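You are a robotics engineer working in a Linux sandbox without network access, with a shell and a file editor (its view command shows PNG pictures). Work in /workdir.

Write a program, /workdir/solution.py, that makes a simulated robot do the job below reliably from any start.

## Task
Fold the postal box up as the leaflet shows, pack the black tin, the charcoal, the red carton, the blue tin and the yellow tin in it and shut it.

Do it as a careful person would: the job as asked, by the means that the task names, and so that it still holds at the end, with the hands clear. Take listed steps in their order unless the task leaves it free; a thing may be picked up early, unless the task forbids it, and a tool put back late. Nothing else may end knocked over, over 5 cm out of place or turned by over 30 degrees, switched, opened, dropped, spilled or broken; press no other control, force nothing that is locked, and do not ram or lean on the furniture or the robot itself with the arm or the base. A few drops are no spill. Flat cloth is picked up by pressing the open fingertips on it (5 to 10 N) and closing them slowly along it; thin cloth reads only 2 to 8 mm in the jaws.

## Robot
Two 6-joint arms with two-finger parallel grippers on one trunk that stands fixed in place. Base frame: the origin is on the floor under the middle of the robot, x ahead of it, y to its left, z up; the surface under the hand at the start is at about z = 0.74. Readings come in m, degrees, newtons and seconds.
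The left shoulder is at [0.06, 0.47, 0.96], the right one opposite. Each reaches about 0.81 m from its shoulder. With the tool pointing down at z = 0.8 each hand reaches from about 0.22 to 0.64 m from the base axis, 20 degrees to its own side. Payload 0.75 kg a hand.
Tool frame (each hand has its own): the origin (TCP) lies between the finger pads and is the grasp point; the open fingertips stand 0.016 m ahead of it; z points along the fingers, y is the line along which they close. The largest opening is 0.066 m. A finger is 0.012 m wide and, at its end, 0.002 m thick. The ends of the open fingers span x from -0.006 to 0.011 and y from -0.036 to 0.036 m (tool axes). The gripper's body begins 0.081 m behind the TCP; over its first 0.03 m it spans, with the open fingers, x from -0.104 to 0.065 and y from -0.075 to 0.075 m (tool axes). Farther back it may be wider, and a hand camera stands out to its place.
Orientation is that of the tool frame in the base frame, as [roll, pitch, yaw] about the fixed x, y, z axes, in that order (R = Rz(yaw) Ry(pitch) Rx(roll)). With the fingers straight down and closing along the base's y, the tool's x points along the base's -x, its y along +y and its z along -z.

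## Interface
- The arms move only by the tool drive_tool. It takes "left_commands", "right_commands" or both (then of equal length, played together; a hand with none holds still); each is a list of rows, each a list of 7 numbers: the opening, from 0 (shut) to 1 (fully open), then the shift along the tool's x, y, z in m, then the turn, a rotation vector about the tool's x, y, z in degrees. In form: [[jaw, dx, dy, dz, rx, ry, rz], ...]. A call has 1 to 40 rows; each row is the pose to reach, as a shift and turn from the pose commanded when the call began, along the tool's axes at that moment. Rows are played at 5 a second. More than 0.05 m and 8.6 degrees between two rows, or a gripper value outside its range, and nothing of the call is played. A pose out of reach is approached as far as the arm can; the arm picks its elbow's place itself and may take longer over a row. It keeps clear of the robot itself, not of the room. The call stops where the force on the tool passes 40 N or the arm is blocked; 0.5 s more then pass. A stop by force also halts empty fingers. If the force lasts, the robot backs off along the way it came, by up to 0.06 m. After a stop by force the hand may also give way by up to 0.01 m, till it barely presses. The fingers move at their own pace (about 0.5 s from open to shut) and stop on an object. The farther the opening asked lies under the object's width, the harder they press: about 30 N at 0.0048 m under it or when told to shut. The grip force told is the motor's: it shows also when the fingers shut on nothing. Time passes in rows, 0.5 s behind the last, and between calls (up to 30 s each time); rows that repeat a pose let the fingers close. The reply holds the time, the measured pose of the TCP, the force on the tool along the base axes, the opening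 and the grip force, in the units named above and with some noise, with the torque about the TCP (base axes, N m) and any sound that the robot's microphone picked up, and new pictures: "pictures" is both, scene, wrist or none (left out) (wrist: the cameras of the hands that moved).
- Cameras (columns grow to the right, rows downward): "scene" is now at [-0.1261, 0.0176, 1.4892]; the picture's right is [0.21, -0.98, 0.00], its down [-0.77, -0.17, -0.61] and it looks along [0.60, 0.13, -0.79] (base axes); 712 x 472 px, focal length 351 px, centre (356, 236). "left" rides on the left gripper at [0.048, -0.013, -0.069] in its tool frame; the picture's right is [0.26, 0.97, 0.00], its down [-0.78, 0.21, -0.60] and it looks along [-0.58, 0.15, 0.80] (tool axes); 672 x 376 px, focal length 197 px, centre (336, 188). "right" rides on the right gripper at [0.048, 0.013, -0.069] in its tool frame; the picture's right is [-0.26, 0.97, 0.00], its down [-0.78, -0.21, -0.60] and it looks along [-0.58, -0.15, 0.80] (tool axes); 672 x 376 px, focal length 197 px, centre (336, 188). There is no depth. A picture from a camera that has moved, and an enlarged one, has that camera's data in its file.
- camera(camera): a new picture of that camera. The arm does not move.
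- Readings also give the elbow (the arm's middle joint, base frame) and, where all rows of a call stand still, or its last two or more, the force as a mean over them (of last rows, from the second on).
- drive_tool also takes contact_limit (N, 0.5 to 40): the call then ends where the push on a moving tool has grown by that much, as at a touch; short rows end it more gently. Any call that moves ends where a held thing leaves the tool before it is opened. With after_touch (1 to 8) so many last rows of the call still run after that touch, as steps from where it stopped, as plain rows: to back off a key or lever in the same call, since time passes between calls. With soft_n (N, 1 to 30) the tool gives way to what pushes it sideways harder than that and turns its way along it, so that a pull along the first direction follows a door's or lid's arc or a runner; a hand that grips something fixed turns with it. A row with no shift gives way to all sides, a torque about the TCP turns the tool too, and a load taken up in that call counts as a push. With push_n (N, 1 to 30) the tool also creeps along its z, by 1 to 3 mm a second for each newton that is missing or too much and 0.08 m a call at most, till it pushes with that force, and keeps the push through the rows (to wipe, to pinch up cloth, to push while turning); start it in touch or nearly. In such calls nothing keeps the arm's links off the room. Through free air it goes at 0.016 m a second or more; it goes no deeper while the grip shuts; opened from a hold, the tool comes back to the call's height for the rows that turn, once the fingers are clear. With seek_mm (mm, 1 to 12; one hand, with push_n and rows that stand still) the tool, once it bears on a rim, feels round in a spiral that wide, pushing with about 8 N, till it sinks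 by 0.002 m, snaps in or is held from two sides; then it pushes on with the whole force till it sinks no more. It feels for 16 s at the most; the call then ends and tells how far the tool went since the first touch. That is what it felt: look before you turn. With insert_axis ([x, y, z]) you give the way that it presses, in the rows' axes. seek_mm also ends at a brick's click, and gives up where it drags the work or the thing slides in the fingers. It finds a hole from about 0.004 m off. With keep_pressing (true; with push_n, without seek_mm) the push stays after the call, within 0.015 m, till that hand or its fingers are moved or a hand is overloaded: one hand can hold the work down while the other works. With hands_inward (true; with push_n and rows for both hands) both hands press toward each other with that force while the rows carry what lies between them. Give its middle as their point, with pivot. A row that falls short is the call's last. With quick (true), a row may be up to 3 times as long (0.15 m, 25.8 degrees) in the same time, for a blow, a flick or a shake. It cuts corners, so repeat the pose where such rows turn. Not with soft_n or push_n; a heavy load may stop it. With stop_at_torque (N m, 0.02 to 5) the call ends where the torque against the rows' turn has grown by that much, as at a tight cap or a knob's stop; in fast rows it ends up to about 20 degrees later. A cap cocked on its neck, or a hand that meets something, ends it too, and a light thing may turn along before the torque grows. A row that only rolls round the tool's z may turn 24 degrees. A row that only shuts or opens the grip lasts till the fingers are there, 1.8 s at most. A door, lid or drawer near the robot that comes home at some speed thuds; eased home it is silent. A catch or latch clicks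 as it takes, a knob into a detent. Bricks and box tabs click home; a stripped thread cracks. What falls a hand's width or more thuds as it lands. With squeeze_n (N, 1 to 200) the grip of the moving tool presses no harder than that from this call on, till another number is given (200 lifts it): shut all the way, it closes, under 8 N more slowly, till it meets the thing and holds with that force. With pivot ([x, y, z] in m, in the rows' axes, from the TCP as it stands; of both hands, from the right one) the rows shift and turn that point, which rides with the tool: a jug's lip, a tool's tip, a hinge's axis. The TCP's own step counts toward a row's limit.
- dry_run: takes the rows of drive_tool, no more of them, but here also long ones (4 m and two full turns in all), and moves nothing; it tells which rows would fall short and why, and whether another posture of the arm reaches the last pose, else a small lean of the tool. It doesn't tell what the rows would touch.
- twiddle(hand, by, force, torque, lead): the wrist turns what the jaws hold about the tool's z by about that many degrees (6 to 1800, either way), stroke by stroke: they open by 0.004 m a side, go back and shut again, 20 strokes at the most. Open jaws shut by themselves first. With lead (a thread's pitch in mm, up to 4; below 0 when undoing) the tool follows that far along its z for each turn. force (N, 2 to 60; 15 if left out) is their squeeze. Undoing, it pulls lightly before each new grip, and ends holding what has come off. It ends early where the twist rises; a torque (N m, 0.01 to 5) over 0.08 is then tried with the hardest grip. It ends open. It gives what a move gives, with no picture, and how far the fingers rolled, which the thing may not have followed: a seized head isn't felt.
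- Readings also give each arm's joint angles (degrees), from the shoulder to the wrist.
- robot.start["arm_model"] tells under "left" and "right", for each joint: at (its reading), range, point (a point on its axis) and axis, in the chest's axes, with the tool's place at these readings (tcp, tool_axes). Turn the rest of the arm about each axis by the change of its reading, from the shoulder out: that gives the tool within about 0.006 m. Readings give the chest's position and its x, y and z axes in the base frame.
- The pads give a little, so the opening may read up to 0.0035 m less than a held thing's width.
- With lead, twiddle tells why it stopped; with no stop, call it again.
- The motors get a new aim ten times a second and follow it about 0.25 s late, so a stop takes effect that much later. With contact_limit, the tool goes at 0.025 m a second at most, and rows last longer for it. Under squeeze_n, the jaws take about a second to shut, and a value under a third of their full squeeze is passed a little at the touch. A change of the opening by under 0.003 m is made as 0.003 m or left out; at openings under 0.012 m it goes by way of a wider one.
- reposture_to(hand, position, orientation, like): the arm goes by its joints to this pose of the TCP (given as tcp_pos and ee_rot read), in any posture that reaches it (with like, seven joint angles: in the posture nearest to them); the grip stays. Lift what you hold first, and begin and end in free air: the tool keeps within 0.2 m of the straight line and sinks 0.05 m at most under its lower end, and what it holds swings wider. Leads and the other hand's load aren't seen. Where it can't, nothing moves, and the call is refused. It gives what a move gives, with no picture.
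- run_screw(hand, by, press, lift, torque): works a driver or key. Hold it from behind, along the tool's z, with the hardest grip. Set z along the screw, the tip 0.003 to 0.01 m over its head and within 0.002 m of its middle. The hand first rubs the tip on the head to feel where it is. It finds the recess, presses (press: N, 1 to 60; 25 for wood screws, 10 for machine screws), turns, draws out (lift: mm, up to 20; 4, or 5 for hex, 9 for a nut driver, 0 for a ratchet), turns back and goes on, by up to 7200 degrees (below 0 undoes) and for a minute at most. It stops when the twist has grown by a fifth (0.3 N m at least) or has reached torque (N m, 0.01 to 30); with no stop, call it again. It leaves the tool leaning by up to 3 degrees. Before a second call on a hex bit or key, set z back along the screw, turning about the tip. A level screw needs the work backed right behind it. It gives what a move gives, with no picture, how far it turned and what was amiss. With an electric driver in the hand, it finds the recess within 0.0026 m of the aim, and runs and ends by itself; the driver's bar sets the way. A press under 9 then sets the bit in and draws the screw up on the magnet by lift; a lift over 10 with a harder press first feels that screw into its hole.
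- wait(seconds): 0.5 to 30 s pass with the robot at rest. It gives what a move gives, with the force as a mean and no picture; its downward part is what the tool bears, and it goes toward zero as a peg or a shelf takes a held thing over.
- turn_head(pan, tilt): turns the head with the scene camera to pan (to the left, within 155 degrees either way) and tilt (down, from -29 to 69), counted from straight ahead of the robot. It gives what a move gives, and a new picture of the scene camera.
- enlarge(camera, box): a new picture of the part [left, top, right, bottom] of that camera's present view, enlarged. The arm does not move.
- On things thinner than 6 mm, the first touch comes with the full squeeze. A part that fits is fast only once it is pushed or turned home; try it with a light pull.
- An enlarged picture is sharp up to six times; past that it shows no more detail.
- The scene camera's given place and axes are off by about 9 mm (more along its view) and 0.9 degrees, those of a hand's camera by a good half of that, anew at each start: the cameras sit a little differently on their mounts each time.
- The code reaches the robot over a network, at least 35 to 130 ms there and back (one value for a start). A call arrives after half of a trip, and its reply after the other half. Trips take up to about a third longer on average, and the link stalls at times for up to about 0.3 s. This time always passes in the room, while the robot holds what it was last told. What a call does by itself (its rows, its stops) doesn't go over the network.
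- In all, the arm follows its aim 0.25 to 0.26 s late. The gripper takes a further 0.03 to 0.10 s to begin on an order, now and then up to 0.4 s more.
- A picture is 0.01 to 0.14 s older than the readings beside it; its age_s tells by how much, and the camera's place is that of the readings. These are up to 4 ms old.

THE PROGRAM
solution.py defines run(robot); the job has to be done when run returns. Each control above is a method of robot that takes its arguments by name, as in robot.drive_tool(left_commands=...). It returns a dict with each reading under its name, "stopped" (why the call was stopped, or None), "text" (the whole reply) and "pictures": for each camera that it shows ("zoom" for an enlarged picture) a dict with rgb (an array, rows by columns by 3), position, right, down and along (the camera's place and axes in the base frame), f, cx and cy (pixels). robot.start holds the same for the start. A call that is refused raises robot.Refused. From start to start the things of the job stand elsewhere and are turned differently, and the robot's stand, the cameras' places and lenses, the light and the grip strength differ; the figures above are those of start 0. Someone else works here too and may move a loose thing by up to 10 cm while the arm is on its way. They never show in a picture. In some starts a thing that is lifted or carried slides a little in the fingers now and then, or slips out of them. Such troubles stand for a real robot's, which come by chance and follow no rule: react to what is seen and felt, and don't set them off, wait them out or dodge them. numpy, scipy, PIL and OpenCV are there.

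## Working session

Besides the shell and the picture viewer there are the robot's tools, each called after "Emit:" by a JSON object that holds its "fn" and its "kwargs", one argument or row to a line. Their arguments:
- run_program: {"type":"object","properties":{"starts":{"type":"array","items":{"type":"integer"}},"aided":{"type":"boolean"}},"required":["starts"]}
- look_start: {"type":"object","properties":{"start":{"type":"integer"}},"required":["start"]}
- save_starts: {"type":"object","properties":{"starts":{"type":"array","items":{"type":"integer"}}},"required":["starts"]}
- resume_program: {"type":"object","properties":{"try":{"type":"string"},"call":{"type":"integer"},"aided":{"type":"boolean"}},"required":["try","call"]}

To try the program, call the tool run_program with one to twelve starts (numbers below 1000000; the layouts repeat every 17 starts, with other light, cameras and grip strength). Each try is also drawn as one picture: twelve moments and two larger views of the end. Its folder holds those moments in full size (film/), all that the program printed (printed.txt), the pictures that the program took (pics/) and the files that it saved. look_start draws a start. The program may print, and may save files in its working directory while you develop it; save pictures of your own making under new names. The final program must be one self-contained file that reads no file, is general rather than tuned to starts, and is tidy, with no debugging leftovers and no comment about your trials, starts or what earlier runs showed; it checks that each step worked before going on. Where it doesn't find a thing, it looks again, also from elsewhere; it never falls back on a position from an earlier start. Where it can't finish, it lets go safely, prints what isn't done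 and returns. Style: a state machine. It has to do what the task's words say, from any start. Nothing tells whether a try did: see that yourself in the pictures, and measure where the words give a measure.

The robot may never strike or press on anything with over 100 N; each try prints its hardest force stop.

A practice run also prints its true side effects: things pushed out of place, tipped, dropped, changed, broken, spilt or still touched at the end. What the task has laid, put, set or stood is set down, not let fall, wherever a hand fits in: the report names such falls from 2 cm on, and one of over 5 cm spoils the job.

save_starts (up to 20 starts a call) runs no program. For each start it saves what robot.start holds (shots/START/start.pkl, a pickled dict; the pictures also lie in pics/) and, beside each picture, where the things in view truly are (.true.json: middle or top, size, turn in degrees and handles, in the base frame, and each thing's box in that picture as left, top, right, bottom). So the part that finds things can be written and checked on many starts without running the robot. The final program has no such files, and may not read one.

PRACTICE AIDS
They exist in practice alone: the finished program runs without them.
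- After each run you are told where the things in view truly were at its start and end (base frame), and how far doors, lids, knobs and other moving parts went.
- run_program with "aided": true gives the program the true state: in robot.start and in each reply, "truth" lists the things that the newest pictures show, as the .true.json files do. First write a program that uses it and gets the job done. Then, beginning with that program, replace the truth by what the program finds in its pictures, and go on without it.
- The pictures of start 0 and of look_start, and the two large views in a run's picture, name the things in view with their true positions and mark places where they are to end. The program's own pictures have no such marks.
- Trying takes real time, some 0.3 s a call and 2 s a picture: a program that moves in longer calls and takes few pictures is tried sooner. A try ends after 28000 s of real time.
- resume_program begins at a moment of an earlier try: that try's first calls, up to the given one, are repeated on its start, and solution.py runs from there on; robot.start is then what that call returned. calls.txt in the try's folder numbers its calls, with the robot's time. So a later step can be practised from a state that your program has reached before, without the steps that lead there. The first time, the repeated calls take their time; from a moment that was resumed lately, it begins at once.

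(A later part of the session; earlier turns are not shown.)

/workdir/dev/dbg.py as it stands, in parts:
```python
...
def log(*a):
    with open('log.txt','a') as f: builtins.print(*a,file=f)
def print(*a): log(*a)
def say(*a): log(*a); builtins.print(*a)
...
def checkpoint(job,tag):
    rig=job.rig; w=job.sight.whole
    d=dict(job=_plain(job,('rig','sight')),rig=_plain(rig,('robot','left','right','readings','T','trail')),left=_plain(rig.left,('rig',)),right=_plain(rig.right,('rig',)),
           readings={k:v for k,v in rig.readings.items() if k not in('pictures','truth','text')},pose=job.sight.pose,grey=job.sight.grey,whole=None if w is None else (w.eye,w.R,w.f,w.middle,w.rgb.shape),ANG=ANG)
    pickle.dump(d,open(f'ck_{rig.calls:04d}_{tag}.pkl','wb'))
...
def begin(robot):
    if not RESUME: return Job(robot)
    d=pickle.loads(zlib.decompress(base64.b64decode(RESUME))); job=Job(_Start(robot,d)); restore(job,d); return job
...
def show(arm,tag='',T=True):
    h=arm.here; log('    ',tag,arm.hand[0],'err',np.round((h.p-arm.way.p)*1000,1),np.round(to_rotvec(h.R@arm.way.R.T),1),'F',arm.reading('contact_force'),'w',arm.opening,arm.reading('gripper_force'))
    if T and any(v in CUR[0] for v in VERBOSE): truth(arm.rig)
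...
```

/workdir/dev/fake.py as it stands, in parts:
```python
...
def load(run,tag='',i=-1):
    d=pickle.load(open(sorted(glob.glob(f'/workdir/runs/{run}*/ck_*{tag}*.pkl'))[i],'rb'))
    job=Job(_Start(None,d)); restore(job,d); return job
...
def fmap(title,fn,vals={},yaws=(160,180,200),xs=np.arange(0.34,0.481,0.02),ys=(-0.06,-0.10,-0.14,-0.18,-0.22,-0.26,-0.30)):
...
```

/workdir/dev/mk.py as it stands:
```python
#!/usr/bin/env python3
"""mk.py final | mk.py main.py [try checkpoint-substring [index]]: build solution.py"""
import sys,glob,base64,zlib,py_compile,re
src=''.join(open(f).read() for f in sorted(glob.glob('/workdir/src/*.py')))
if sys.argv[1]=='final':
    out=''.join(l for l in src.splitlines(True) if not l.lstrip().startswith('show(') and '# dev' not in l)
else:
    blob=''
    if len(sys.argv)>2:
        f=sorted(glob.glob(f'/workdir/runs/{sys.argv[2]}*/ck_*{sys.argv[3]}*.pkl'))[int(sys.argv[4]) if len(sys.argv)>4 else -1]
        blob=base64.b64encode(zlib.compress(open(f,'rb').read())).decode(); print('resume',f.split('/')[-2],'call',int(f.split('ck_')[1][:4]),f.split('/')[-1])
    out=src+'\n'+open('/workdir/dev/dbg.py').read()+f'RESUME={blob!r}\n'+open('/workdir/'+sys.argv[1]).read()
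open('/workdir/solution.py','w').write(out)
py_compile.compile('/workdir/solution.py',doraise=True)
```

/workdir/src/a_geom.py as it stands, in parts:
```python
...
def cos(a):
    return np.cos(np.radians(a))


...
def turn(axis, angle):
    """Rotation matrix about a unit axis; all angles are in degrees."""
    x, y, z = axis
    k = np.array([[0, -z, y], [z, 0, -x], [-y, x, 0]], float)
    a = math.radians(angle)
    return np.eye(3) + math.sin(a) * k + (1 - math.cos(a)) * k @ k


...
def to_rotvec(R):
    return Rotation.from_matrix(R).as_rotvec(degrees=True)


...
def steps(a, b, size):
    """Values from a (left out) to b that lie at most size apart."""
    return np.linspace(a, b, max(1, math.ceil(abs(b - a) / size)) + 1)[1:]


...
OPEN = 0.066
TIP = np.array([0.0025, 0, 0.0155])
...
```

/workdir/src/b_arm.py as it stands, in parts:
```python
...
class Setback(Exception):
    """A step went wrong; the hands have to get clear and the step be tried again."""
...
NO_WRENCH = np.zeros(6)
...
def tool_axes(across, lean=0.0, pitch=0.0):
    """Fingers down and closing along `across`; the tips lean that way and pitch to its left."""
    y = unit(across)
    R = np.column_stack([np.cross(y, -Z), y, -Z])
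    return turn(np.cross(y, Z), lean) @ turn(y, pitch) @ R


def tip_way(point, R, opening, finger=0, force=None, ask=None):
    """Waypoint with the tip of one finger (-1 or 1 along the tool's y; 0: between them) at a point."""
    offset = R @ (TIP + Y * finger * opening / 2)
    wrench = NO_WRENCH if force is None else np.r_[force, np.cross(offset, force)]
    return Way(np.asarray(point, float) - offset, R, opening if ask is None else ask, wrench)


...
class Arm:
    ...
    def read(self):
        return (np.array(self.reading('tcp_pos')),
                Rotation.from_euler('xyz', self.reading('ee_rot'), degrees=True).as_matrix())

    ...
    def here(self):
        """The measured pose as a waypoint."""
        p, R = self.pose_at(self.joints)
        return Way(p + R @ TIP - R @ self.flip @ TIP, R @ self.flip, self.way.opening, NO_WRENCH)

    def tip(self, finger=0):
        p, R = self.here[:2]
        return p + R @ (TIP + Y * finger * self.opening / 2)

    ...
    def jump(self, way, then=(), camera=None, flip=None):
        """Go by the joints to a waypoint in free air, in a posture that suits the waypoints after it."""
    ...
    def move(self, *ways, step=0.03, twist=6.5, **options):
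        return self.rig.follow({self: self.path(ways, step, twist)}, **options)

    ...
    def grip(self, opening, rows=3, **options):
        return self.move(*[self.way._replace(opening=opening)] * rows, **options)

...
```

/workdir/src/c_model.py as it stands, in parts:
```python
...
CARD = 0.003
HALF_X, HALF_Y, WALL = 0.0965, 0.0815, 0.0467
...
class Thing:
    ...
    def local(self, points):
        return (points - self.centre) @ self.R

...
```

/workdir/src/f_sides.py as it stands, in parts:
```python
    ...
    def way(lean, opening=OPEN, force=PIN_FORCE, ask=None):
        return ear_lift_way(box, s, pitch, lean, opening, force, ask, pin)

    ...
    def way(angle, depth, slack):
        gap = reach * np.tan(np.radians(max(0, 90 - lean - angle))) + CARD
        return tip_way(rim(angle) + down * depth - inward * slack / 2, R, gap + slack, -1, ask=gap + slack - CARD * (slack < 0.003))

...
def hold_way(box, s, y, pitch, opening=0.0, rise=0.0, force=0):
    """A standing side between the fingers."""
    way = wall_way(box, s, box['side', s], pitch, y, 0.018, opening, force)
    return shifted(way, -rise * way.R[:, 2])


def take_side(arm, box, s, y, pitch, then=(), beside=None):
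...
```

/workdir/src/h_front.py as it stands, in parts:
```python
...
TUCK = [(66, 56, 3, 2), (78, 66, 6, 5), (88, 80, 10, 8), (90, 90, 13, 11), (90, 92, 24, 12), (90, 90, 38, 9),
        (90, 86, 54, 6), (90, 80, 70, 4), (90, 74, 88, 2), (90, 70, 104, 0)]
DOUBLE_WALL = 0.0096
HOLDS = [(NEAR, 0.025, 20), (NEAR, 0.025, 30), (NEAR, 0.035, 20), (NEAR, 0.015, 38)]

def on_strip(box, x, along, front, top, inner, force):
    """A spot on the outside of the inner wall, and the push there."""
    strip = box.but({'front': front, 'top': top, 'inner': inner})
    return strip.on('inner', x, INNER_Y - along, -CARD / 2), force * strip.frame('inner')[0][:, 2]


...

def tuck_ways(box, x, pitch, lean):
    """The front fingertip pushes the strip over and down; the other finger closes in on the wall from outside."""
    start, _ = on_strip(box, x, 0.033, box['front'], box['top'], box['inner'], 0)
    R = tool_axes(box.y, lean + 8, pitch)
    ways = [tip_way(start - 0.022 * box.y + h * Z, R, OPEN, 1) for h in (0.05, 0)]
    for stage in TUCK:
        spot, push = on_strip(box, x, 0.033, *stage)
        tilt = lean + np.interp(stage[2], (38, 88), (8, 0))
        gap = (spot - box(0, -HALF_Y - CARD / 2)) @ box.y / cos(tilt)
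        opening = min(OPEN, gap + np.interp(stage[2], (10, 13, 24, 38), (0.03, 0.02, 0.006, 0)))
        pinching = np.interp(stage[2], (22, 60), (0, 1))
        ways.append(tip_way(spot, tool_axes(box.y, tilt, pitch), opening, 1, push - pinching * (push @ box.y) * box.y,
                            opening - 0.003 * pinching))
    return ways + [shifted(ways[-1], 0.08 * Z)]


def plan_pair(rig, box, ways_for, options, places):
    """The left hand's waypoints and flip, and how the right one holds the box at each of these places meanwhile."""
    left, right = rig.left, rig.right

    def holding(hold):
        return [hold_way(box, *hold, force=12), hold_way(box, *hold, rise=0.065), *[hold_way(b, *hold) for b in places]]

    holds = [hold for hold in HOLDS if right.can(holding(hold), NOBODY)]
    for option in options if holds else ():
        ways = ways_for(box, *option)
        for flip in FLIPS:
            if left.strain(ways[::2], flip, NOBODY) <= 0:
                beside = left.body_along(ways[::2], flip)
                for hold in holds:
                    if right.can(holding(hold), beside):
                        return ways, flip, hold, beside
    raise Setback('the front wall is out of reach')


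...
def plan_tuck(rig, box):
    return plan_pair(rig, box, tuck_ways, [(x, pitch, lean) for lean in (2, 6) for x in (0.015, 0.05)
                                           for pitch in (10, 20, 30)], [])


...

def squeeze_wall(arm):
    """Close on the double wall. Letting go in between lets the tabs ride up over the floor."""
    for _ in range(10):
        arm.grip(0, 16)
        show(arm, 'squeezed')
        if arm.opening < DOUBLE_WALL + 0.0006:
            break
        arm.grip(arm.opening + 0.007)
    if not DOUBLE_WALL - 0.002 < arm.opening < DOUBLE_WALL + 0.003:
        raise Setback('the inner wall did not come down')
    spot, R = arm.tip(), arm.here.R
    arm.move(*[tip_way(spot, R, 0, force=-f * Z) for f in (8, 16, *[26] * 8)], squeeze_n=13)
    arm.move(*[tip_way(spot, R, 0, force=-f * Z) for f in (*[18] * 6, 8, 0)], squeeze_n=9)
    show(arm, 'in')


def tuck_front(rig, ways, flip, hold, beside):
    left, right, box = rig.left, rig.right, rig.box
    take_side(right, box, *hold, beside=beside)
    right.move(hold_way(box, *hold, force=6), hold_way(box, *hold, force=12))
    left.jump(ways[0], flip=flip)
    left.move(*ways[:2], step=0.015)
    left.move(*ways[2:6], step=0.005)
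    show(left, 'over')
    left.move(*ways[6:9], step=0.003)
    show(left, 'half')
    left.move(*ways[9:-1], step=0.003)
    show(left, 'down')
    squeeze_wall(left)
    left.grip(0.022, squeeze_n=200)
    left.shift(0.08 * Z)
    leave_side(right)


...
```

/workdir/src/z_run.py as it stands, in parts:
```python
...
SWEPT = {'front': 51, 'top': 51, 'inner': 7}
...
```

```bash
cd /workdir && ls runs/070_start14/pics | grep png | tail -14; cut -c1-190 runs/070_start3/log.txt | awk '/inner wall down/{f=1} f' | head -20;  grep -n -A12 "raise the far side" runs/070_start3/log.txt | cut -c1-170 | head -30; cat dev/mont.py
```

```text
489_scene.png
490_zoom.png
493_zoom.png
494_scene.png
495_zoom.png
498_zoom.png
499_scene.png
500_zoom.png
503_zoom.png
504_scene.png
505_zoom.png
508_zoom.png
509_scene.png
510_zoom.png
[328] == fold fold the inner wall down
[328] == move_box fold the inner wall down
[337]   survey t=600.5 true [0.405, -0.125] 180, est [ 0.405 -0.126] 179.9
[337] == fold fold the inner wall down
     over l err [-2.4 -2.2  3.1] [-0.2 -0.4 -0.3] F [-6.8, 8.0, 14.6] w 0.0626 3.3
     half l err [-3.2  2.4 -5.9] [ 0.7  0.4 -0.3] F [-9.1, 12.5, 3.4] w 0.0292 1.2
     down l err [-3.1 -4.   1.5] [-0.6  0.  -0.1] F [8.5, -20.2, -3.1] w 0.0119 15.8
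     squeezed l err [-5.6 -1.2 -0.1] [0.3 0.5 0. ] F [-8.5, 8.2, 3.1] w 0.009 32.8
     in l err [-1.8  1.2 -1.9] [ 0.6  0.2 -0.2] F [-2.6, 2.6, -5.7] w 0.0097 8.9
[357]   survey t=640.3 true [0.403, -0.124] 180, est [ 0.403 -0.125] -179.9, top=/55, inner=/55, earNb=/83
[357] == fold fold the inner wall down
     over l err [ -4.1  12.7 -24.8] [ 3.   1.4 -0.3] F [-8.8, 15.6, 2.5] w 0.063 0.1
     half l err [ -0.2   9.3 -10.8] [1.8 1.1 0.2] F [-11.2, 21.0, 4.2] w 0.0378 30.3
     down l err [-1.3  0.1 -3.6] [0.3 0.3 0.1] F [9.7, -19.4, -6.3] w 0.0374 29.8
     squeezed l err [-1.4  0.1 -3.1] [ 0.3  0.2 -0. ] F [4.7, -9.1, -8.2] w 0.0374 29.8
     squeezed l err [ 0.3  2.4 -1.6] [0.3 0.6 0.6] F [-10.3, 17.7, 2.5] w 0.0364 31.8
     squeezed l err [-0.1  1.1  0.8] [0.2 0.1 0.3] F [3.2, -3.4, -0.9] w 0.0364 31.6
     squeezed l err [ 0.4  2.8 -2.8] [0.9 0.3 0.5] F [-0.8, 2.4, 3.9] w 0.0367 31.9
     squeezed l err [-0.8  1.5 -0.6] [0.4 0.4 0.7] F [-1.8, 2.7, -0.7] w 0.0364 30.9
     squeezed l err [ 0.5  1.2 -0.6] [ 0.1  0.  -0. ] F [2.1, -1.3, 6.1] w 0.0371 32.9
43:[180] == fold raise the far side
44-     deep r err [0.8 1.  1.4] [ 0.2 -0.4 -0.1] F [7.1, 2.7, -0.2] w 0.0234 0.2
45-     pinched r err [ 0.5 -0.4  2. ] [ 0.1 -0.1 -0.2] F [6.5, 2.1, 4.0] w 0.0018 33.3
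46-     held r err [0.2 1.2 2.7] [ 0.3 -0.3  0.4] F [5.0, 2.6, -2.8] w 0.0018 32.8
47-[191]   survey t=295.5 true [0.376, -0.185] 169, est [ 0.377 -0.186] 169.7, sideF=/24, earFb=/-4
48:[191] == fold raise the far side
49-     deep r err [1.7 0.9 2.8] [ 0.3 -0.7  0. ] F [16.5, 5.9, -1.4] w 0.023 0.1
50-     pinched r err [-0.1  0.4  0. ] [-0.  -0.2 -0.1] F [14.4, 5.7, -3.9] w 0.0018 33.4
51-     held r err [0.8 0.7 2. ] [ 0.2 -0.3  0.2] F [7.9, 4.8, -3.4] w 0.0018 33.0
52-[202]   survey t=324.7 true [0.376, -0.185] 170, est [ 0.377 -0.187] 169.9, sideF=/21, earFb=/1
53:[202] == fold raise the far side
54-     deep r err [2.3 0.4 4.1] [ 0.2 -0.8 -0.1] F [16.4, 5.9, -3.2] w 0.0223 0.1
55-     pinched r err [-1.5  0.3  0.8] [0.  0.2 0.1] F [7.4, 2.6, -4.7] w 0.0 23.7
56-   SETBACK the fingers missed the side ['state:2394', 'fold:2241', 'fold_side:1350']
57-setback: the fingers missed the side
58-[206] == recover 
59-[216]   survey t=350.3 true [0.35, -0.185] 172, est [ 0.35  -0.187] 172.3, sideF=/47, earFb=/29
60-[216] == fold fold the far side up
61-     deep r err [ 1.1  1.  -1.2] [ 0.3 -0.2 -0. ] F [5.5, 2.0, 3.0] w 0.0173 0.0
62-     pinched r err [-1.1 -0.2  0.5] [-0.1  0.2  0.1] F [-9.3, -3.8, 1.9] w 0.0018 32.9
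63-     held r err [-0.3 -1.  -0.9] [ 0.2  0.2 -0.3] F [0.9, 0.2, 9.4] w 0.0022 32.9
64-[227]   survey t=382.8 true [0.349, -0.188] 172, est [ 0.35  -0.189] 172.1, sideF=/85, earFb=/-4
65-[227] == fold fold in the near back ear
--
143:calls 495 t=934 last: fold the inner wall down; again: {'raise the far side': 3, 'setbacks': 5, 'fold the inner wall down': 6}
import sys
from PIL import Image
fs=sys.argv[1:]
cols=2
if fs[0].isdigit(): cols=int(fs.pop(0))
ims=[Image.open(f).convert('RGB') for f in fs]
w=712 if cols<=2 else 1424//cols
ims=[m.resize((w,int(m.height*w/m.width)),Image.LANCZOS) if m.width>w else m for m in ims]
h=max(m.height for m in ims); rows=(len(ims)+cols-1)//cols
W=Image.new('RGB',(w*min(cols,len(ims)),h*rows))
for i,m in enumerate(ims): W.paste(m,((i%cols)*w,(i//cols)*h))
W.save('/tmp/a.png')
```

```bash
cd /workdir && ls runs/070_start14/pics | grep zoom.png | tr '\n' ' '; echo; ls runs/070_start3/pics | grep zoom.png | tr '\n' ' '; sed -n '350,354p' runs/070_start14/calls.txt | cut -c1-200;  ls runs/070_start14/film
```

```text
004_zoom.png 005_zoom.png 007_zoom.png 059_zoom.png 060_zoom.png 106_zoom.png 107_zoom.png 109_zoom.png 126_zoom.png 139_zoom.png 152_zoom.png 166_zoom.png 176_zoom.png 191_zoom.png 202_zoom.png 217_zoom.png 230_zoom.png 240_zoom.png 261_zoom.png 271_zoom.png 280_zoom.png 301_zoom.png 321_zoom.png 342_zoom.png 359_zoom.png 369_zoom.png 398_zoom.png 464_zoom.png 488_zoom.png 490_zoom.png 493_zoom.png 495_zoom.png 498_zoom.png 500_zoom.png 503_zoom.png 505_zoom.png 508_zoom.png 510_zoom.png 
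004_zoom.png 005_zoom.png 007_zoom.png 059_zoom.png 060_zoom.png 106_zoom.png 107_zoom.png 109_zoom.png 126_zoom.png 135_zoom.png 148_zoom.png 161_zoom.png 175_zoom.png 185_zoom.png 200_zoom.png 211_zoom.png 224_zoom.png 237_zoom.png 250_zoom.png 252_zoom.png 264_zoom.png 273_zoom.png 294_zoom.png 315_zoom.png 335_zoom.png 355_zoom.png 372_zoom.png 382_zoom.png 403_zoom.png 468_zoom.png 470_zoom.png 494_zoom.png 496_zoom.png 520_zoom.png 522_zoom.png 546_zoom.png 548_zoom.png 350 626.3 s reposture_to
351 628.7 s reposture_to
352 628.8 s enlarge
353 631.7 s reposture_to
354 633.7 s drive_tool
00_0s.png
01_28s.png
02_72s.png
03_106s.png
04_156s.png
05_265s.png
06_368s.png
07_568s.png
08_667s.png
09_782s.png
10_836s.png
11_841s.png
```

```bash
cd /workdir && python3 dev/mont.py runs/070_start14/pics/{369,398}_zoom.png runs/070_start3/pics/{403,224}_zoom.png
```

```text
(no output)
```

View /tmp/a.png

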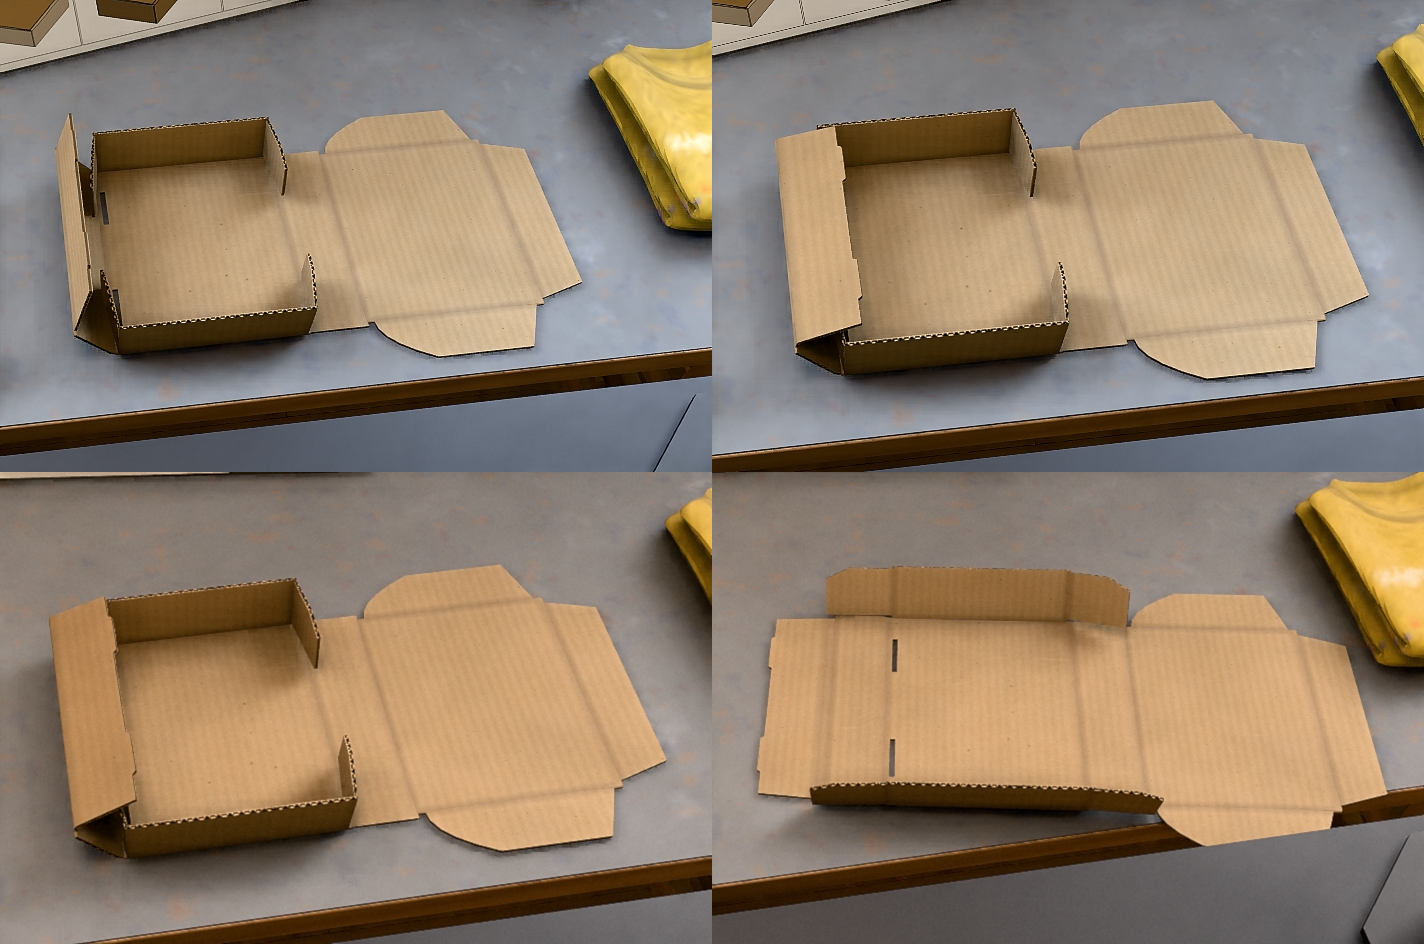

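```bash
cd /workdir && for r in 059 060 061 062; do echo "--- $r"; cut -c1-200 runs/${r}_start3/printed.txt | head -42; done; ls runs/061_start3; cat dev/m5.py dev/m6.py | head -70
```

```text
--- 059
[314] survey t=482.2 true [0.399, -0.139] 180, est [ 0.398 -0.14 ] 179.9, front=/53, top=/50, inner=/8, earFf=/83
(1, 0.025, 30) 1.0 [-5.9848  9.9909 -0.5236]
   half l err [ -4.    5.1 -10. ] [ 1.   0.7 -0. ] F [-8.3, 10.4, 6.7] w 0.0266 2.3
   [323] TRUE  [0.392, -0.138, 0.741] -178 tilt 0 front=88.6 inner=74.2 top=88.4 sideN=88.8 earNb=83.7 earNf=89.5 earFf=89.5 sideF=89.0
[ 19.2052 -61.513   14.1874] [ 19.2557 -87.6348   9.1663]
   deep l err [-1.5 -2.6  6.8] [-0.5 -0.3 -0.1] F [-3.4, 5.8, -0.2] w 0.0245 1.6
   [325] TRUE  [0.393, -0.14, 0.744] -179 tilt 2 inner=68.9 front=88.3 top=87.2 sideN=88.8 earNb=83.7 earNf=89.5 earFf=89.5 sideF=88.9
   squeeze l err [-0.9 -5.3  5.6] [-1.3 -0.4  0.3] F [8.3, -20.1, -2.9] w 0.0158 25.8
   [327] TRUE  [0.392, -0.14, 0.742] -179 tilt 0 inner=88.8 front=88.7 top=79.0 sideN=88.3 earNb=83.7 earNf=89.6 earFf=89.5 sideF=89.0
   squeeze l err [-0.8 -4.8  6.5] [-1.3 -0.2  0.1] F [6.3, -14.9, -2.0] w 0.0148 23.3
   [329] TRUE  [0.392, -0.14, 0.743] -179 tilt 1 inner=93.0 front=88.9 top=76.4 sideN=88.2 earNb=83.7 earNf=89.6 earFf=89.5 sideF=89.0
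   squeeze l err [-0.8 -4.7  7.2] [-1.2 -0.2  0.1] F [5.7, -10.5, -1.0] w 0.014 20.2
   [331] TRUE  [0.392, -0.141, 0.743] -179 tilt 1 inner=96.6 front=89.0 top=74.3 sideN=88.1 earNb=83.7 earNf=89.7 earFf=89.5 sideF=89.0
[ 15.6352 -66.8796  17.7545] [ 15.6415 -78.2898  16.3195]
   end l err [-0.7 -4.2  7.4] [-1.2 -0.2  0.1] F [5.4, -11.5, -2.3] w 0.0115 33.2
   [333] TRUE  [0.393, -0.141, 0.744] -180 tilt 1 inner=103.5 front=89.4 top=70.8 sideN=88.1 earNb=83.7 earNf=89.8 earFf=89.6 sideF=88.9
--- 060
   squeeze l err [-0.5 -3.6  7.6] [-1.  -0.2 -0.1] F [3.7, -9.3, -2.7] w 0.0101 32.4
   [336] TRUE  [0.393, -0.141, 0.744] -180 tilt 1 inner=108.1 front=89.8 top=69.9 sideN=88.1 earNb=83.7 earNf=89.9 earFf=89.6 sideF=88.9
   squeeze l err [-0.5 -3.2  7.7] [-0.9 -0.3 -0.2] F [3.4, -8.2, -3.3] w 0.0094 33.1
   [338] TRUE  [0.393, -0.141, 0.744] -180 tilt 2 inner=110.0 front=89.9 top=70.0 sideN=88.3 earNb=83.6 earNf=89.6 earFf=89.6 sideF=88.9
   squeeze l err [-0.6 -3.   7.8] [-0.8 -0.3 -0.2] F [2.4, -6.4, -4.4] w 0.0094 33.2
   [340] TRUE  [0.393, -0.141, 0.744] -180 tilt 2 inner=110.0 front=89.9 top=70.1 sideN=88.3 earNb=83.6 earNf=89.6 earFf=89.6 sideF=88.9
   squeeze l err [-1.  -2.7  7.9] [-0.8 -0.3 -0.2] F [1.5, -6.6, -3.4] w 0.0094 32.9
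   [342] TRUE  [0.393, -0.141, 0.744] -179 tilt 2 inner=110.0 front=89.9 top=70.1 sideN=88.3 earNb=83.6 earNf=89.6 earFf=89.6 sideF=88.9
{'stopped': None, 'clock': 534.6, 'chest position': [0.0002, 0.0, 0.96], 'chest axes': [[1.0, 0.0, 0.0], [0.0, 1.0, 0.0], [0.0, 0.0, 1.0]], 'head pan, tilt': [-8.0, 54.9]}
   open l err [-1.1 -2.   4.3] [-0.3 -0.1 -0.5] F [-8.0, 11.1, 3.4] w 0.0223 1.6
   [344] TRUE  [0.392, -0.14, 0.742] -179 tilt 0 front=88.9 inner=99.5 top=69.3 sideN=87.7 earNb=83.6 earNf=89.5 earFf=89.5 sideF=87.9
   open l err [-1.  -2.   3.9] [-0.3 -0.2 -0.3] F [-3.5, 2.9, 3.5] w 0.0223 1.6
   [346] TRUE  [0.392, -0.14, 0.742] -179 tilt 0 front=89.0 inner=99.5 top=69.4 sideN=87.8 earNb=83.6 earNf=89.5 earFf=89.5 sideF=87.9
--- 061
   squeeze l err [-0.7 -3.2  7.8] [-0.9 -0.3 -0.2] F [3.9, -9.4, -3.3] w 0.0094 32.9
   [336] TRUE  [0.393, -0.141, 0.744] -180 tilt 2 inner=110.0 front=89.9 top=70.0 sideN=88.2 earNb=83.6 sideF=88.9 earFb=83.0
   down 18 l err [-1.3  1.2 -2.7] [-0.2  0.6  0.7] F [13.5, -23.7, 11.5] w 0.0094 32.9
   [338] TRUE  [0.392, -0.14, 0.742] -179 tilt 0 inner=109.7 front=89.9 top=70.3 sideN=88.2 earNb=83.6 sideF=88.9 earFb=83.0
   squeeze 20 l err [-1.7  1.6 -2.8] [0.1 0.6 0.3] F [-3.7, 7.5, 19.8] w 0.0094 20.0
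   [340] TRUE  [0.391, -0.139, 0.742] -179 tilt 0 inner=108.7 front=89.9 top=71.4 sideN=88.3 earNb=83.6 sideF=88.9 earFb=83.0
   squeeze 14 l err [-1.8  1.9 -3.1] [0.3 0.4 0.3] F [2.3, -0.9, 20.5] w 0.0097 13.9
   [342] TRUE  [0.391, -0.139, 0.742] -179 tilt 0 inner=105.8 front=89.8 top=74.5 sideN=88.4 earNb=83.6 sideF=88.9 earFb=83.0
   squeeze 9 l err [ -5.6   3.  -11.9] [0.7 1.3 0.3] F [1.4, -4.5, 14.2] w 0.0101 9.8
   [344] TRUE  [0.391, -0.138, 0.742] -178 tilt 0 front=89.7 inner=102.7 top=77.6 sideN=88.4 earNb=83.6 sideF=88.9 earFb=83.0
   squeeze 6 l err [ -7.4   4.4 -13.9] [1.1 1.5 0.3] F [6.1, -15.3, 2.5] w 0.0101 6.6
   [346] TRUE  [0.39, -0.136, 0.742] -178 tilt 0 front=89.7 inner=102.3 top=78.1 sideN=88.4 earNb=83.6 sideF=88.9 earFb=83.0
   open l err [-0.2  2.3 -2.2] [ 0.5  0.1 -0. ] F [1.6, -2.5, -5.4] w 0.022 0.2
   [349] TRUE  [0.392, -0.139, 0.745] -179 tilt 2 front=89.6 inner=101.7 top=77.2 sideN=88.5 earNb=83.6 sideF=88.8 earFb=82.9
--- 062
   squeeze l err [-2.   1.6 -3.2] [-0.   0.6  0.4] F [12.3, -21.7, 16.5] w 0.0097 13.1
   [337] TRUE  [0.391, -0.139, 0.742] -179 tilt 0 inner=105.2 front=89.7 top=75.0 sideN=88.4 earNb=83.6 sideF=88.9 earFb=83.0
[346] survey t=540.6 true [0.397, -0.14] 179, est [ 0.395 -0.141] 179.9, front=/91, top=/85, inner=/95, sideF=/85
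   over l err [ 0.2  0.8 -0.3] [ 0.2 -0.1  0.2] F [1.9, -2.0, 3.1] w 0.0659 0.1
   [349] TRUE  [0.397, -0.14, 0.741] 179 tilt 0 top=75.3 inner=103.6 front=89.6 sideN=88.4 sideF=88.8 earNb=83.6 earFb=83.0
   TEXT heard: click, click
   press 10 l err [-0.5  1.2 -1.7] [ 0.2 -0.3 -0.5] F [-2.2, 3.3, 12.7] w 0.0644 0.0
   [351] TRUE  [0.397, -0.14, 0.741] 179 tilt 0 top=80.4 inner=98.6 front=89.7 sideN=88.7 sideF=88.8 earNb=83.6 earFb=83.0
   press 20 l err [-1.7  2.8 -2. ] [ 1.  -1.3 -0.9] F [4.7, -7.3, 7.6] w 0.0648 0.1
   [353] TRUE  [0.397, -0.14, 0.744] 179 tilt 2 top=80.9 inner=98.1 front=89.4 sideN=88.7 sideF=88.8 earNb=83.6 earFb=83.0
   press 30 l err [-1.9  4.7 -3.8] [ 1.2 -0.6 -0.9] F [1.4, -1.1, 27.4] w 0.0626 0.0
   [355] TRUE  [0.397, -0.139, 0.745] 179 tilt 3 top=89.2 inner=90.0 front=89.4 sideN=89.1 sideF=89.1 earNb=83.6 earFb=83.0
   off l err [-1.3  0.8 -2.6] [ 0.5  0.4 -0.2] F [-0.5, 0.7, -4.8] w 0.0659 0.1
   [357] TRUE  [0.396, -0.139, 0.742] 179 tilt 0 top=90.1 inner=89.0 front=89.4 sideN=89.2 sideF=89.2 earNb=83.6 earFb=83.0
[359] survey t=555.3 true [0.396, -0.139] 179, est [ 0.394 -0.14 ] 179.8, front=/87, top=/90, inner=/90
calls.txt
film
film.png
pics
printed.txt
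solution.py
class Job:
    def __init__(self,robot): self.rig=Rig(robot); self.sight=Sight(self.rig); self.n=0
def run(robot):
    job=begin(robot); rig,sight=job.rig,job.sight; left,right=rig.left,rig.right
    if not hasattr(job,'half'):
        box=sight.survey(rig.box.but({'front':51,'top':51,'inner':7}),{'front':(0,90),'top':(0,90)})
        ways, flip, hold, beside = plan_tuck(rig, box); print(hold, flip[0,0], to_rotvec(tool_axes(box.y).T@ways[-1].R))
        take_side(right, box, *hold, beside=beside)
        right.move(hold_way(box, *hold, force=6), hold_way(box, *hold, force=12))
        left.jump(ways[0], flip=flip)
        left.move(*ways[:2], step=0.015)
        left.move(*ways[2:6], step=0.005)
        left.move(*ways[6:9], step=0.002)
        show(left,'half'); job.half=tuple(ways[-1]); checkpoint(job,'half')
    box=rig.box; R=job.half[1]
    def at(z,w,ask=None): return tip_way(box(0.015,-HALF_Y-CARD/2,z),R,w,-1,None,ask)
    print((left.tip(1)-box.centre)@box.R*1000,(left.tip(-1)-box.centre)@box.R*1000)
    left.move(at(0.012,0.026),at(0.009,0.024),at(0.009,0.024),step=0.002); show(left,'deep')
    left.move(*[at(0.009,w,0) for w in (0.02,0.016,0.014,0.012,0.012)])
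    for k in range(3):
        show(left,'squeeze'); rig.call('wait',seconds=4)
    print((left.tip(1)-box.centre)@box.R*1000,(left.tip(-1)-box.centre)@box.R*1000)
    show(left,'end'); rig.call('camera',camera='left'); checkpoint(job,'sq')
class Job:
    def __init__(self,robot): self.rig=Rig(robot); self.sight=Sight(self.rig); self.n=0
def run(robot):
    job=begin(robot); rig,sight=job.rig,job.sight; left,right=rig.left,rig.right; box=rig.box
    r=rig.call('wait',seconds=6)
    h=left.here._replace(opening=0.0)
    def down(f): return tip_way(h.p+h.R@TIP,h.R,0.0,0,-f*Z)
    left.move(down(8),down(16),*[down(26)]*10,squeeze_n=12); show(left,'squeeze')
    left.move(down(10),down(0))
    left.grip(0.022,squeeze_n=200); left.shift(0.07*Z); leave_side(right); right.park(); left.park()
    box=sight.survey(box.but({'front':90,'top':85,'inner':95}),{'front':(35,90)}); checkpoint(job,'in')
    R=tool_axes(turn(Z,10)@box.y,52)
    def at(h,f=0): return tip_way(box(0.015,-0.062,0.0504+h),R,OPEN,-1,-f*Z)
    left.jump(at(0.04),[at(0,30)]); left.move(at(0.04),at(0.004),step=0.015); show(left,'over')
    for f in (10,20,30):
        left.move(at(0,f-5),*[at(0,f)]*8); show(left,'press %d'%f)
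    left.move(at(0,15),at(0),at(0.01),at(0.05)); show(left,'off'); left.park()
    sight.survey(box.but({'front':90,'top':90,'inner':90}),{'front':(35,90)}); checkpoint(job,'home')
```

```bash
cd /workdir && cat > dev/t1.py <<'EOF'
def run(robot):
    job=begin(robot); rig=job.rig; left,right,box=rig.left,rig.right,rig.box; VERBOSE.add('')
    ways, flip, hold, beside = plan_tuck(rig, box); print(hold, flip[0,0], to_rotvec(tool_axes(box.y).T@ways[-1].R))
    take_side(right, box, *hold, beside=beside)
    right.move(hold_way(box, *hold, force=6), hold_way(box, *hold, force=12))
    left.jump(ways[0], flip=flip)
    left.move(*ways[:2], step=0.015)
    left.move(*ways[2:6], step=0.005); show(left,'over')
    left.move(*ways[6:9], step=0.003); show(left,'half'); checkpoint(job,'half')
    left.move(*ways[9:-1], step=0.003); show(left,'down')
    print(box.local(left.tip(1))*1000, box.local(left.tip(-1))*1000)
    left.grip(0,16); show(left,'sq')
    spot,R=left.tip(),left.way.R
    def roll(a,f=0): return tip_way(spot,turn(np.cross(box.y,Z),a)@R,0,force=-f*Z)
    for a in (3,6):
        left.move(roll(a-1.5),*[roll(a)]*8); show(left,'roll %d'%a)
    print(box.local(left.tip(1))*1000, box.local(left.tip(-1))*1000); checkpoint(job,'rolled')
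    for a in (3,0,-3,-6,-9,-12):
        left.move(roll(a+1.5,8),*[roll(a,8)]*4); show(left,'roll %d'%a)
    left.grip(0.022); show(left,'open')
    builtins.print(open('log.txt').read())
run=guarded(run)
EOF
cat >> dev/dbg.py <<'EOF'
def guarded(fn):
    def run(robot):
        import traceback
        try: fn(robot)
        except Exception as e:
            say('FAILED',repr(e)[:300],[f'{f.name}:{f.lineno}' for f in traceback.extract_tb(e.__traceback__)[-5:]])
    return run
EOF
sed -i "s/    builtins.print(open('log.txt').read())//" dev/t1.py
python3 dev/mk.py dev/t1.py 070_start14 0324_decide
```

```text
resume 070_start14 call 324 ck_0324_decide.pkl
```

Emit:
{"fn": "resume_program", "kwargs": {
  "try": "070_start14",
  "call": 324,
  "aided": true
}}

```text
start 14: the program ran to its end; ended at 609 s after 29 calls; force stops 0; side effects: post box front is still touched; post box inner is still touched; post box right side is still touched; picture: runs/071_start14/film.png
truly, at the start (base frame, m): postal box middle [0.42, -0.142, 0.741], turned -168.0 degrees; black tin middle [0.544, 0.13, 0.758], turned -85.0 degrees; postal box inside top [0.421, -0.144, 0.743], turned -168.0 degrees; charcoal middle [0.469, 0.133, 0.758], turned -92.0 degrees; red carton middle [0.404, 0.135, 0.757], turned -99.0 degrees; blue tin middle [0.34, 0.173, 0.758], turned -92.0 degrees; yellow tin middle [0.308, 0.104, 0.758], turned -92.0 degrees; picture ledge middle [0.505, 0.272, 0.748], turned 0.0 degrees; easel upright middle [0.505, 0.363, 0.749], turned -90.0 degrees; top rail middle [0.35, 0.35, 0.746], turned -90.0 degrees; easel foot middle [0.5, 0.42, 0.766], turned -90.0 degrees; postal box right front ear middle [0.28, -0.063, 0.741],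 turned to -0.0 degrees (shut 90.0, open 0.0); postal box front wall middle [0.398, -0.039, 0.741], turned to -0.0 degrees (shut 90.0, open 0.0); postal box wall top middle [0.392, -0.012, 0.741], turned to -0.0 degrees (shut 90.0, open 0.0); postal box right side middle [0.302, -0.168, 0.741], turned to 0.0 degrees (shut 90.0, open 0.0); order board middle [0.424, 0.134, 0.744], turned -92.0 degrees
truly, at the end (base frame, m): postal box middle [0.39, -0.119, 0.741], turned -179.0 degrees; black tin middle [0.544, 0.13, 0.758], turned -85.0 degrees; postal box inside top [0.39, -0.121, 0.743], turned -179.0 degrees; charcoal middle [0.469, 0.133, 0.758], turned -92.0 degrees; red carton middle [0.404, 0.135, 0.757], turned -99.0 degrees; blue tin middle [0.34, 0.173, 0.758], turned -92.0 degrees; yellow tin middle [0.308, 0.104, 0.758], turned -92.0 degrees; postal box inner wall middle [0.389, -0.044, 0.768], turned to 105.0 degrees (shut 90.0, open 0.0); postal box front wall middle [0.389, -0.037, 0.766], turned to 90.5 degrees (shut 90.0, open 0.0); postal box wall top middle [0.389, -0.041, 0.79], turned to 75.3 degrees (shut 90.0, open 0.0); postal box right side middle [0.293, -0.12, 0.766], turned to 88.5 degrees (shut 90.0, open 0.0); postal box right front ear middle [0.321, -0.041, 0.766], turned to 90.0 degrees (shut 90.0, open 0.0); postal box right back ear middle [0.32, -0.201, 0.766], turned to 83.1 degrees (shut 90.0, open 0.0); postal box left front ear middle [0.457, -0.04, 0.766], turned to 90.0 degrees (shut 90.0, open 0.0); postal box back wall middle [0.391, -0.225, 0.741], turned to 0.1 degrees (shut 90.0, open 0.0); postal box left side middle [0.487, -0.118, 0.766], turned to 88.6 degrees (shut 90.0, open 0.0)
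truly, parts that move: postal box right front ear turns from 90 (shut) to 0 (open) degrees: -0 at the start, -12.8 to 140.9 on the way, 90 at the end; postal box front wall turns from 90 (shut) to 0 (open) degrees: -0 at the start, -1.7 to 90.5 on the way, 90.5 at the end; postal box wall top turns from 90 (shut) to 0 (open) degrees: -0 at the start, -0.2 to 96.4 on the way, 75.3 at the end; postal box right side turns from 90 (shut) to 0 (open) degrees: 0 at the start, -0.7 to 142.3 on the way, 88.5 at the end; postal box right lid wing turns from 90 (shut) to 0 (open) degrees: 0 at the start, 0 to 0.2 on the way, 0.2 at the end; postal box lid flap turns from 90 (shut) to 0 (open) degrees: 0 at the start, 0 to 0.2 on the way, 0.2 at the end; postal box left back ear turns from 90 (shut) to 0 (open) degrees: 0 at the start, -17.9 to 142.6 on the way, 83.4 at the end; postal box back wall turns from 90 (shut) to 0 (open) degrees: -0 at the start, -0.9 to 1 on the way, 0.1 at the end
FAILED Setback('a hand fell short of its path') ['run:2421', 'run:2444', 'move:386', 'follow:485']
```

```bash
cd /workdir && cat > dev/lg.sh <<'EOF'
#!/bin/bash
d=$(ls -d /workdir/runs/${1:-}* | tail -1); echo $d
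sed -E 's/ (earNb|earFb|earNf|earFf|sideN|sideF)=8[0-9.]+//g; s/ +/ /g' $d/log.txt | cut -c1-${2:-170}
EOF
chmod +x dev/lg.sh; dev/lg.sh
```

```text
/workdir/runs/071_start14
(1, 0.015, 38) -1.0 [-5.9848 9.9909 -0.5236]
 over l err [-2.9 -1.4 2. ] [-0.1 -0.3 -0. ] F [-5.8, 3.7, 14.9] w 0.0626 3.2
 [332] TRUE [0.392, -0.12, 0.741] -180 tilt 0 top=85.7 inner=15.6 front=86.8 earNf=102.2 earFf=104.7 sideF=90.3
 half l err [-3.7 2.3 -6.2] [ 0.6 0.6 -0.1] F [-6.5, 9.1, 3.0] w 0.0296 1.5
 [334] TRUE [0.392, -0.119, 0.742] -179 tilt 0 front=88.2 inner=64.3 top=88.6
 down l err [-4.1 -4.8 2.8] [-0.6 0.1 -0.2] F [-1.7, -3.5, -5.5] w 0.0179 23.9
 [336] TRUE [0.391, -0.118, 0.746] -179 tilt 3 inner=76.5 front=88.6 top=86.9
[ 19.1261 -62.7523 22.3321] [ 19.0719 -80.5352 20.2889]
 sq l err [-4.9 -4.4 -0.2] [-0.6 0.2 0.1] F [2.8, -10.8, 4.0] w 0.0173 22.3
 [338] TRUE [0.391, -0.118, 0.743] -179 tilt 1 inner=78.7 front=88.6 top=85.5
 roll 3 l err [ 0.2 0.9 -0.1] [-0. -0.1 0.1] F [4.0, -4.4, -6.1] w 0.0146 27.5
 [340] TRUE [0.39, -0.118, 0.742] -179 tilt 0 inner=91.0 front=88.8 top=77.6
 roll 6 l err [ 0.6 1.2 -0. ] [ 0.1 0.1 -0.1] F [6.9, -12.7, -4.2] w 0.0126 27.9
 [342] TRUE [0.39, -0.119, 0.742] -179 tilt 0 inner=102.3 front=89.3 top=71.3
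[ 19.431 -67.2247 19.615 ] [ 19.4216 -79.5542 17.0182]
 roll 3 l err [-0.7 2.2 -0.7] [0.5 0.1 0.4] F [-5.7, 11.1, 11.0] w 0.0119 28.4
 [344] TRUE [0.39, -0.118, 0.741] -179 tilt 0 inner=102.7 front=89.3 top=71.2
 roll 0 l err [-0.5 2.3 -1. ] [0.4 0.4 0.4] F [-6.1, 12.4, 11.2] w 0.0116 28.4
 [346] TRUE [0.39, -0.118, 0.741] -179 tilt 0 inner=103.3 front=89.4 top=70.9
 roll -3 l err [-0.5 2.5 -1.1] [0.2 0.3 0.5] F [-7.1, 13.5, 10.8] w 0.0112 27.9
 [348] TRUE [0.39, -0.118, 0.741] -179 tilt 0 inner=104.1 front=89.5 top=70.5
 roll -6 l err [-0.2 3.6 -1.6] [0.8 0.3 0.5] F [-8.3, 16.5, 12.5] w 0.0083 22.2
 [350] TRUE [0.39, -0.119, 0.741] -179 tilt 0 inner=110.0 front=90.0 top=70.1
 roll -9 l err [-0.1 3.4 -1.9] [0.4 0.4 0.5] F [-8.2, 17.7, 11.3] w 0.0087 23.0
 [352] TRUE [0.39, -0.119, 0.741] -179 tilt 0 inner=107.1 front=90.5 top=73.1 earNf=90.0 earFf=90.0
 [353] TEXT left hand out of reach, approached as far as the arm can: row 5 (row 5: joint 2 at its end (1 is at the shoulder); short by 0.003 m and 1.0 degrees)
FAILED Setback('a hand fell short of its path') ['run:2421', 'run:2444', 'move:386', 'follow:485']
```

```bash
cd /workdir && python3 - <<'EOF'
s=open('src/h_front.py').read()
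a=s.index("def tuck_ways("); b=s.index("def plan_pair(")
s=s[:a]+'''def tuck_ways(box, x, pitch):
    """The front fingertip pushes the strip over and down; the other finger closes in on the wall from outside."""
    start, _ = on_strip(box, x, 0.033, box['front'], box['top'], box['inner'], 0)
    ways = [tip_way(start - 0.022 * box.y + h * Z, tool_axes(box.y, 10, pitch), OPEN, 1) for h in (0.05, 0)]
    for stage in TUCK:
        spot, push = on_strip(box, x, 0.033, *stage)
        lean = np.interp(stage[2], (38, 88), (10, -2))
        gap = (spot - box(0, -HALF_Y - CARD / 2)) @ box.y / cos(lean)
        opening = min(OPEN, gap + np.interp(stage[2], (10, 13, 24, 38), (0.03, 0.02, 0.006, 0)))
        pinching = np.interp(stage[2], (22, 60), (0, 1))
        ways.append(tip_way(spot, tool_axes(box.y, lean, pitch), opening, 1, push - pinching * (push @ box.y) * box.y,
                            opening - 0.003 * pinching))
    return ways + [rolled(ways[-1], box, ROLL_DOWN, 8)]


def rolled(way, box, angle, force=0, ask=0.0):
    """The fingers rolled about the wall that they hold; over 0 this lifts the inner one."""
    return tip_way(way.p + way.R @ TIP, turn(box.x, angle) @ way.R, 0, force=-force * Z, ask=ask)


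'''+s[b:]
s=s.replace("""    return plan_pair(rig, box, tuck_ways, [(x, pitch, lean) for lean in (2, 6) for x in (0.015, 0.05)
                                           for pitch in (10, 20, 30)], [])""","""    return plan_pair(rig, box, tuck_ways, itertools.product((0.015, 0.05), (10, 20, 30)), [])""")
s=s.replace("DOUBLE_WALL = 0.0096\n","DOUBLE_WALL, ROLL_UP, ROLL_DOWN = 0.0096, 6.5, -8\n")
a=s.index("def squeeze_wall("); b=s.index("def tuck_front(")
s=s[:a]+'''def squeeze_wall(arm, box):
    """Close on the double wall. Rolling one way lifts the tabs over the floor, rolling back sinks them in their slots."""
    way, clicks = arm.way, arm.rig.clicks
    for _ in range(8):
        arm.grip(0, 4)
        way = arm.here._replace(R=way.R)
        arm.move(*[rolled(way, box, a) for a in (*steps(0, ROLL_UP, 1.5), *[ROLL_UP] * 12)])
        show(arm, 'rolled up')
        if arm.opening < DOUBLE_WALL - 0.003:
            break
        if arm.opening < DOUBLE_WALL + 0.0012:
            arm.move(*[rolled(way, box, a, 8) for a in (*steps(ROLL_UP, ROLL_DOWN, 1.5), *[ROLL_DOWN] * 6)])
            show(arm, 'rolled down')
            if arm.rig.clicks > clicks:
                return
        arm.grip(arm.opening + 0.006)
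        arm.move(rolled(way, box, 0, ask=arm.way.opening), twist=3)
    raise Setback('the tabs did not go into their slots')


'''+s[b:]
s=s.replace("    squeeze_wall(left)\n    left.grip(0.022, squeeze_n=200)\n","    squeeze_wall(left, box)\n    left.move(left.way._replace(wrench=NO_WRENCH))\n    left.grip(0.022)\n")
open('src/h_front.py','w').write(s)
EOF
grep -n "heard" runs/062_start3/printed.txt | head -3
cat > /tmp/t.py <<'EOF'
exec(open('/workdir/dev/fake.py').read())
job=load('070_start14','0324'); rig=job.rig; rig.table=None
def f(b):
    w,flip,hold,_=plan_tuck(rig,b); return str(int(round(np.degrees(np.arcsin(abs(w[-1].R[:,2]@b.x)))/10)))
fmap('tuck',f,{**EARS,**SWEPT},yaws=(170,180,190),ys=(-0.06,-0.08,-0.1,-0.12,-0.14,-0.16))
print(turn(rig.box.x,5)@tool_axes(rig.box.y)-tool_axes(rig.box.y,5))
EOF
python3 /tmp/t.py
```

```text
6:   TEXT heard: click, click
tuck  x= [0.34 0.36 0.38 0.4  0.42 0.44 0.46 0.48] (170, 180, 190)
  y=-0.06 ........   ........   ........
  y=-0.08 ........   ........   ........
  y=-0.10 ........   ........   ........
  y=-0.12 ........   ........   ........
  y=-0.14 ........   ........   ........
  y=-0.16 ........   ........   ........
  80 ms each
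[[0. 0. 0.]
 [0. 0. 0.]
 [0. 0. 0.]]
```

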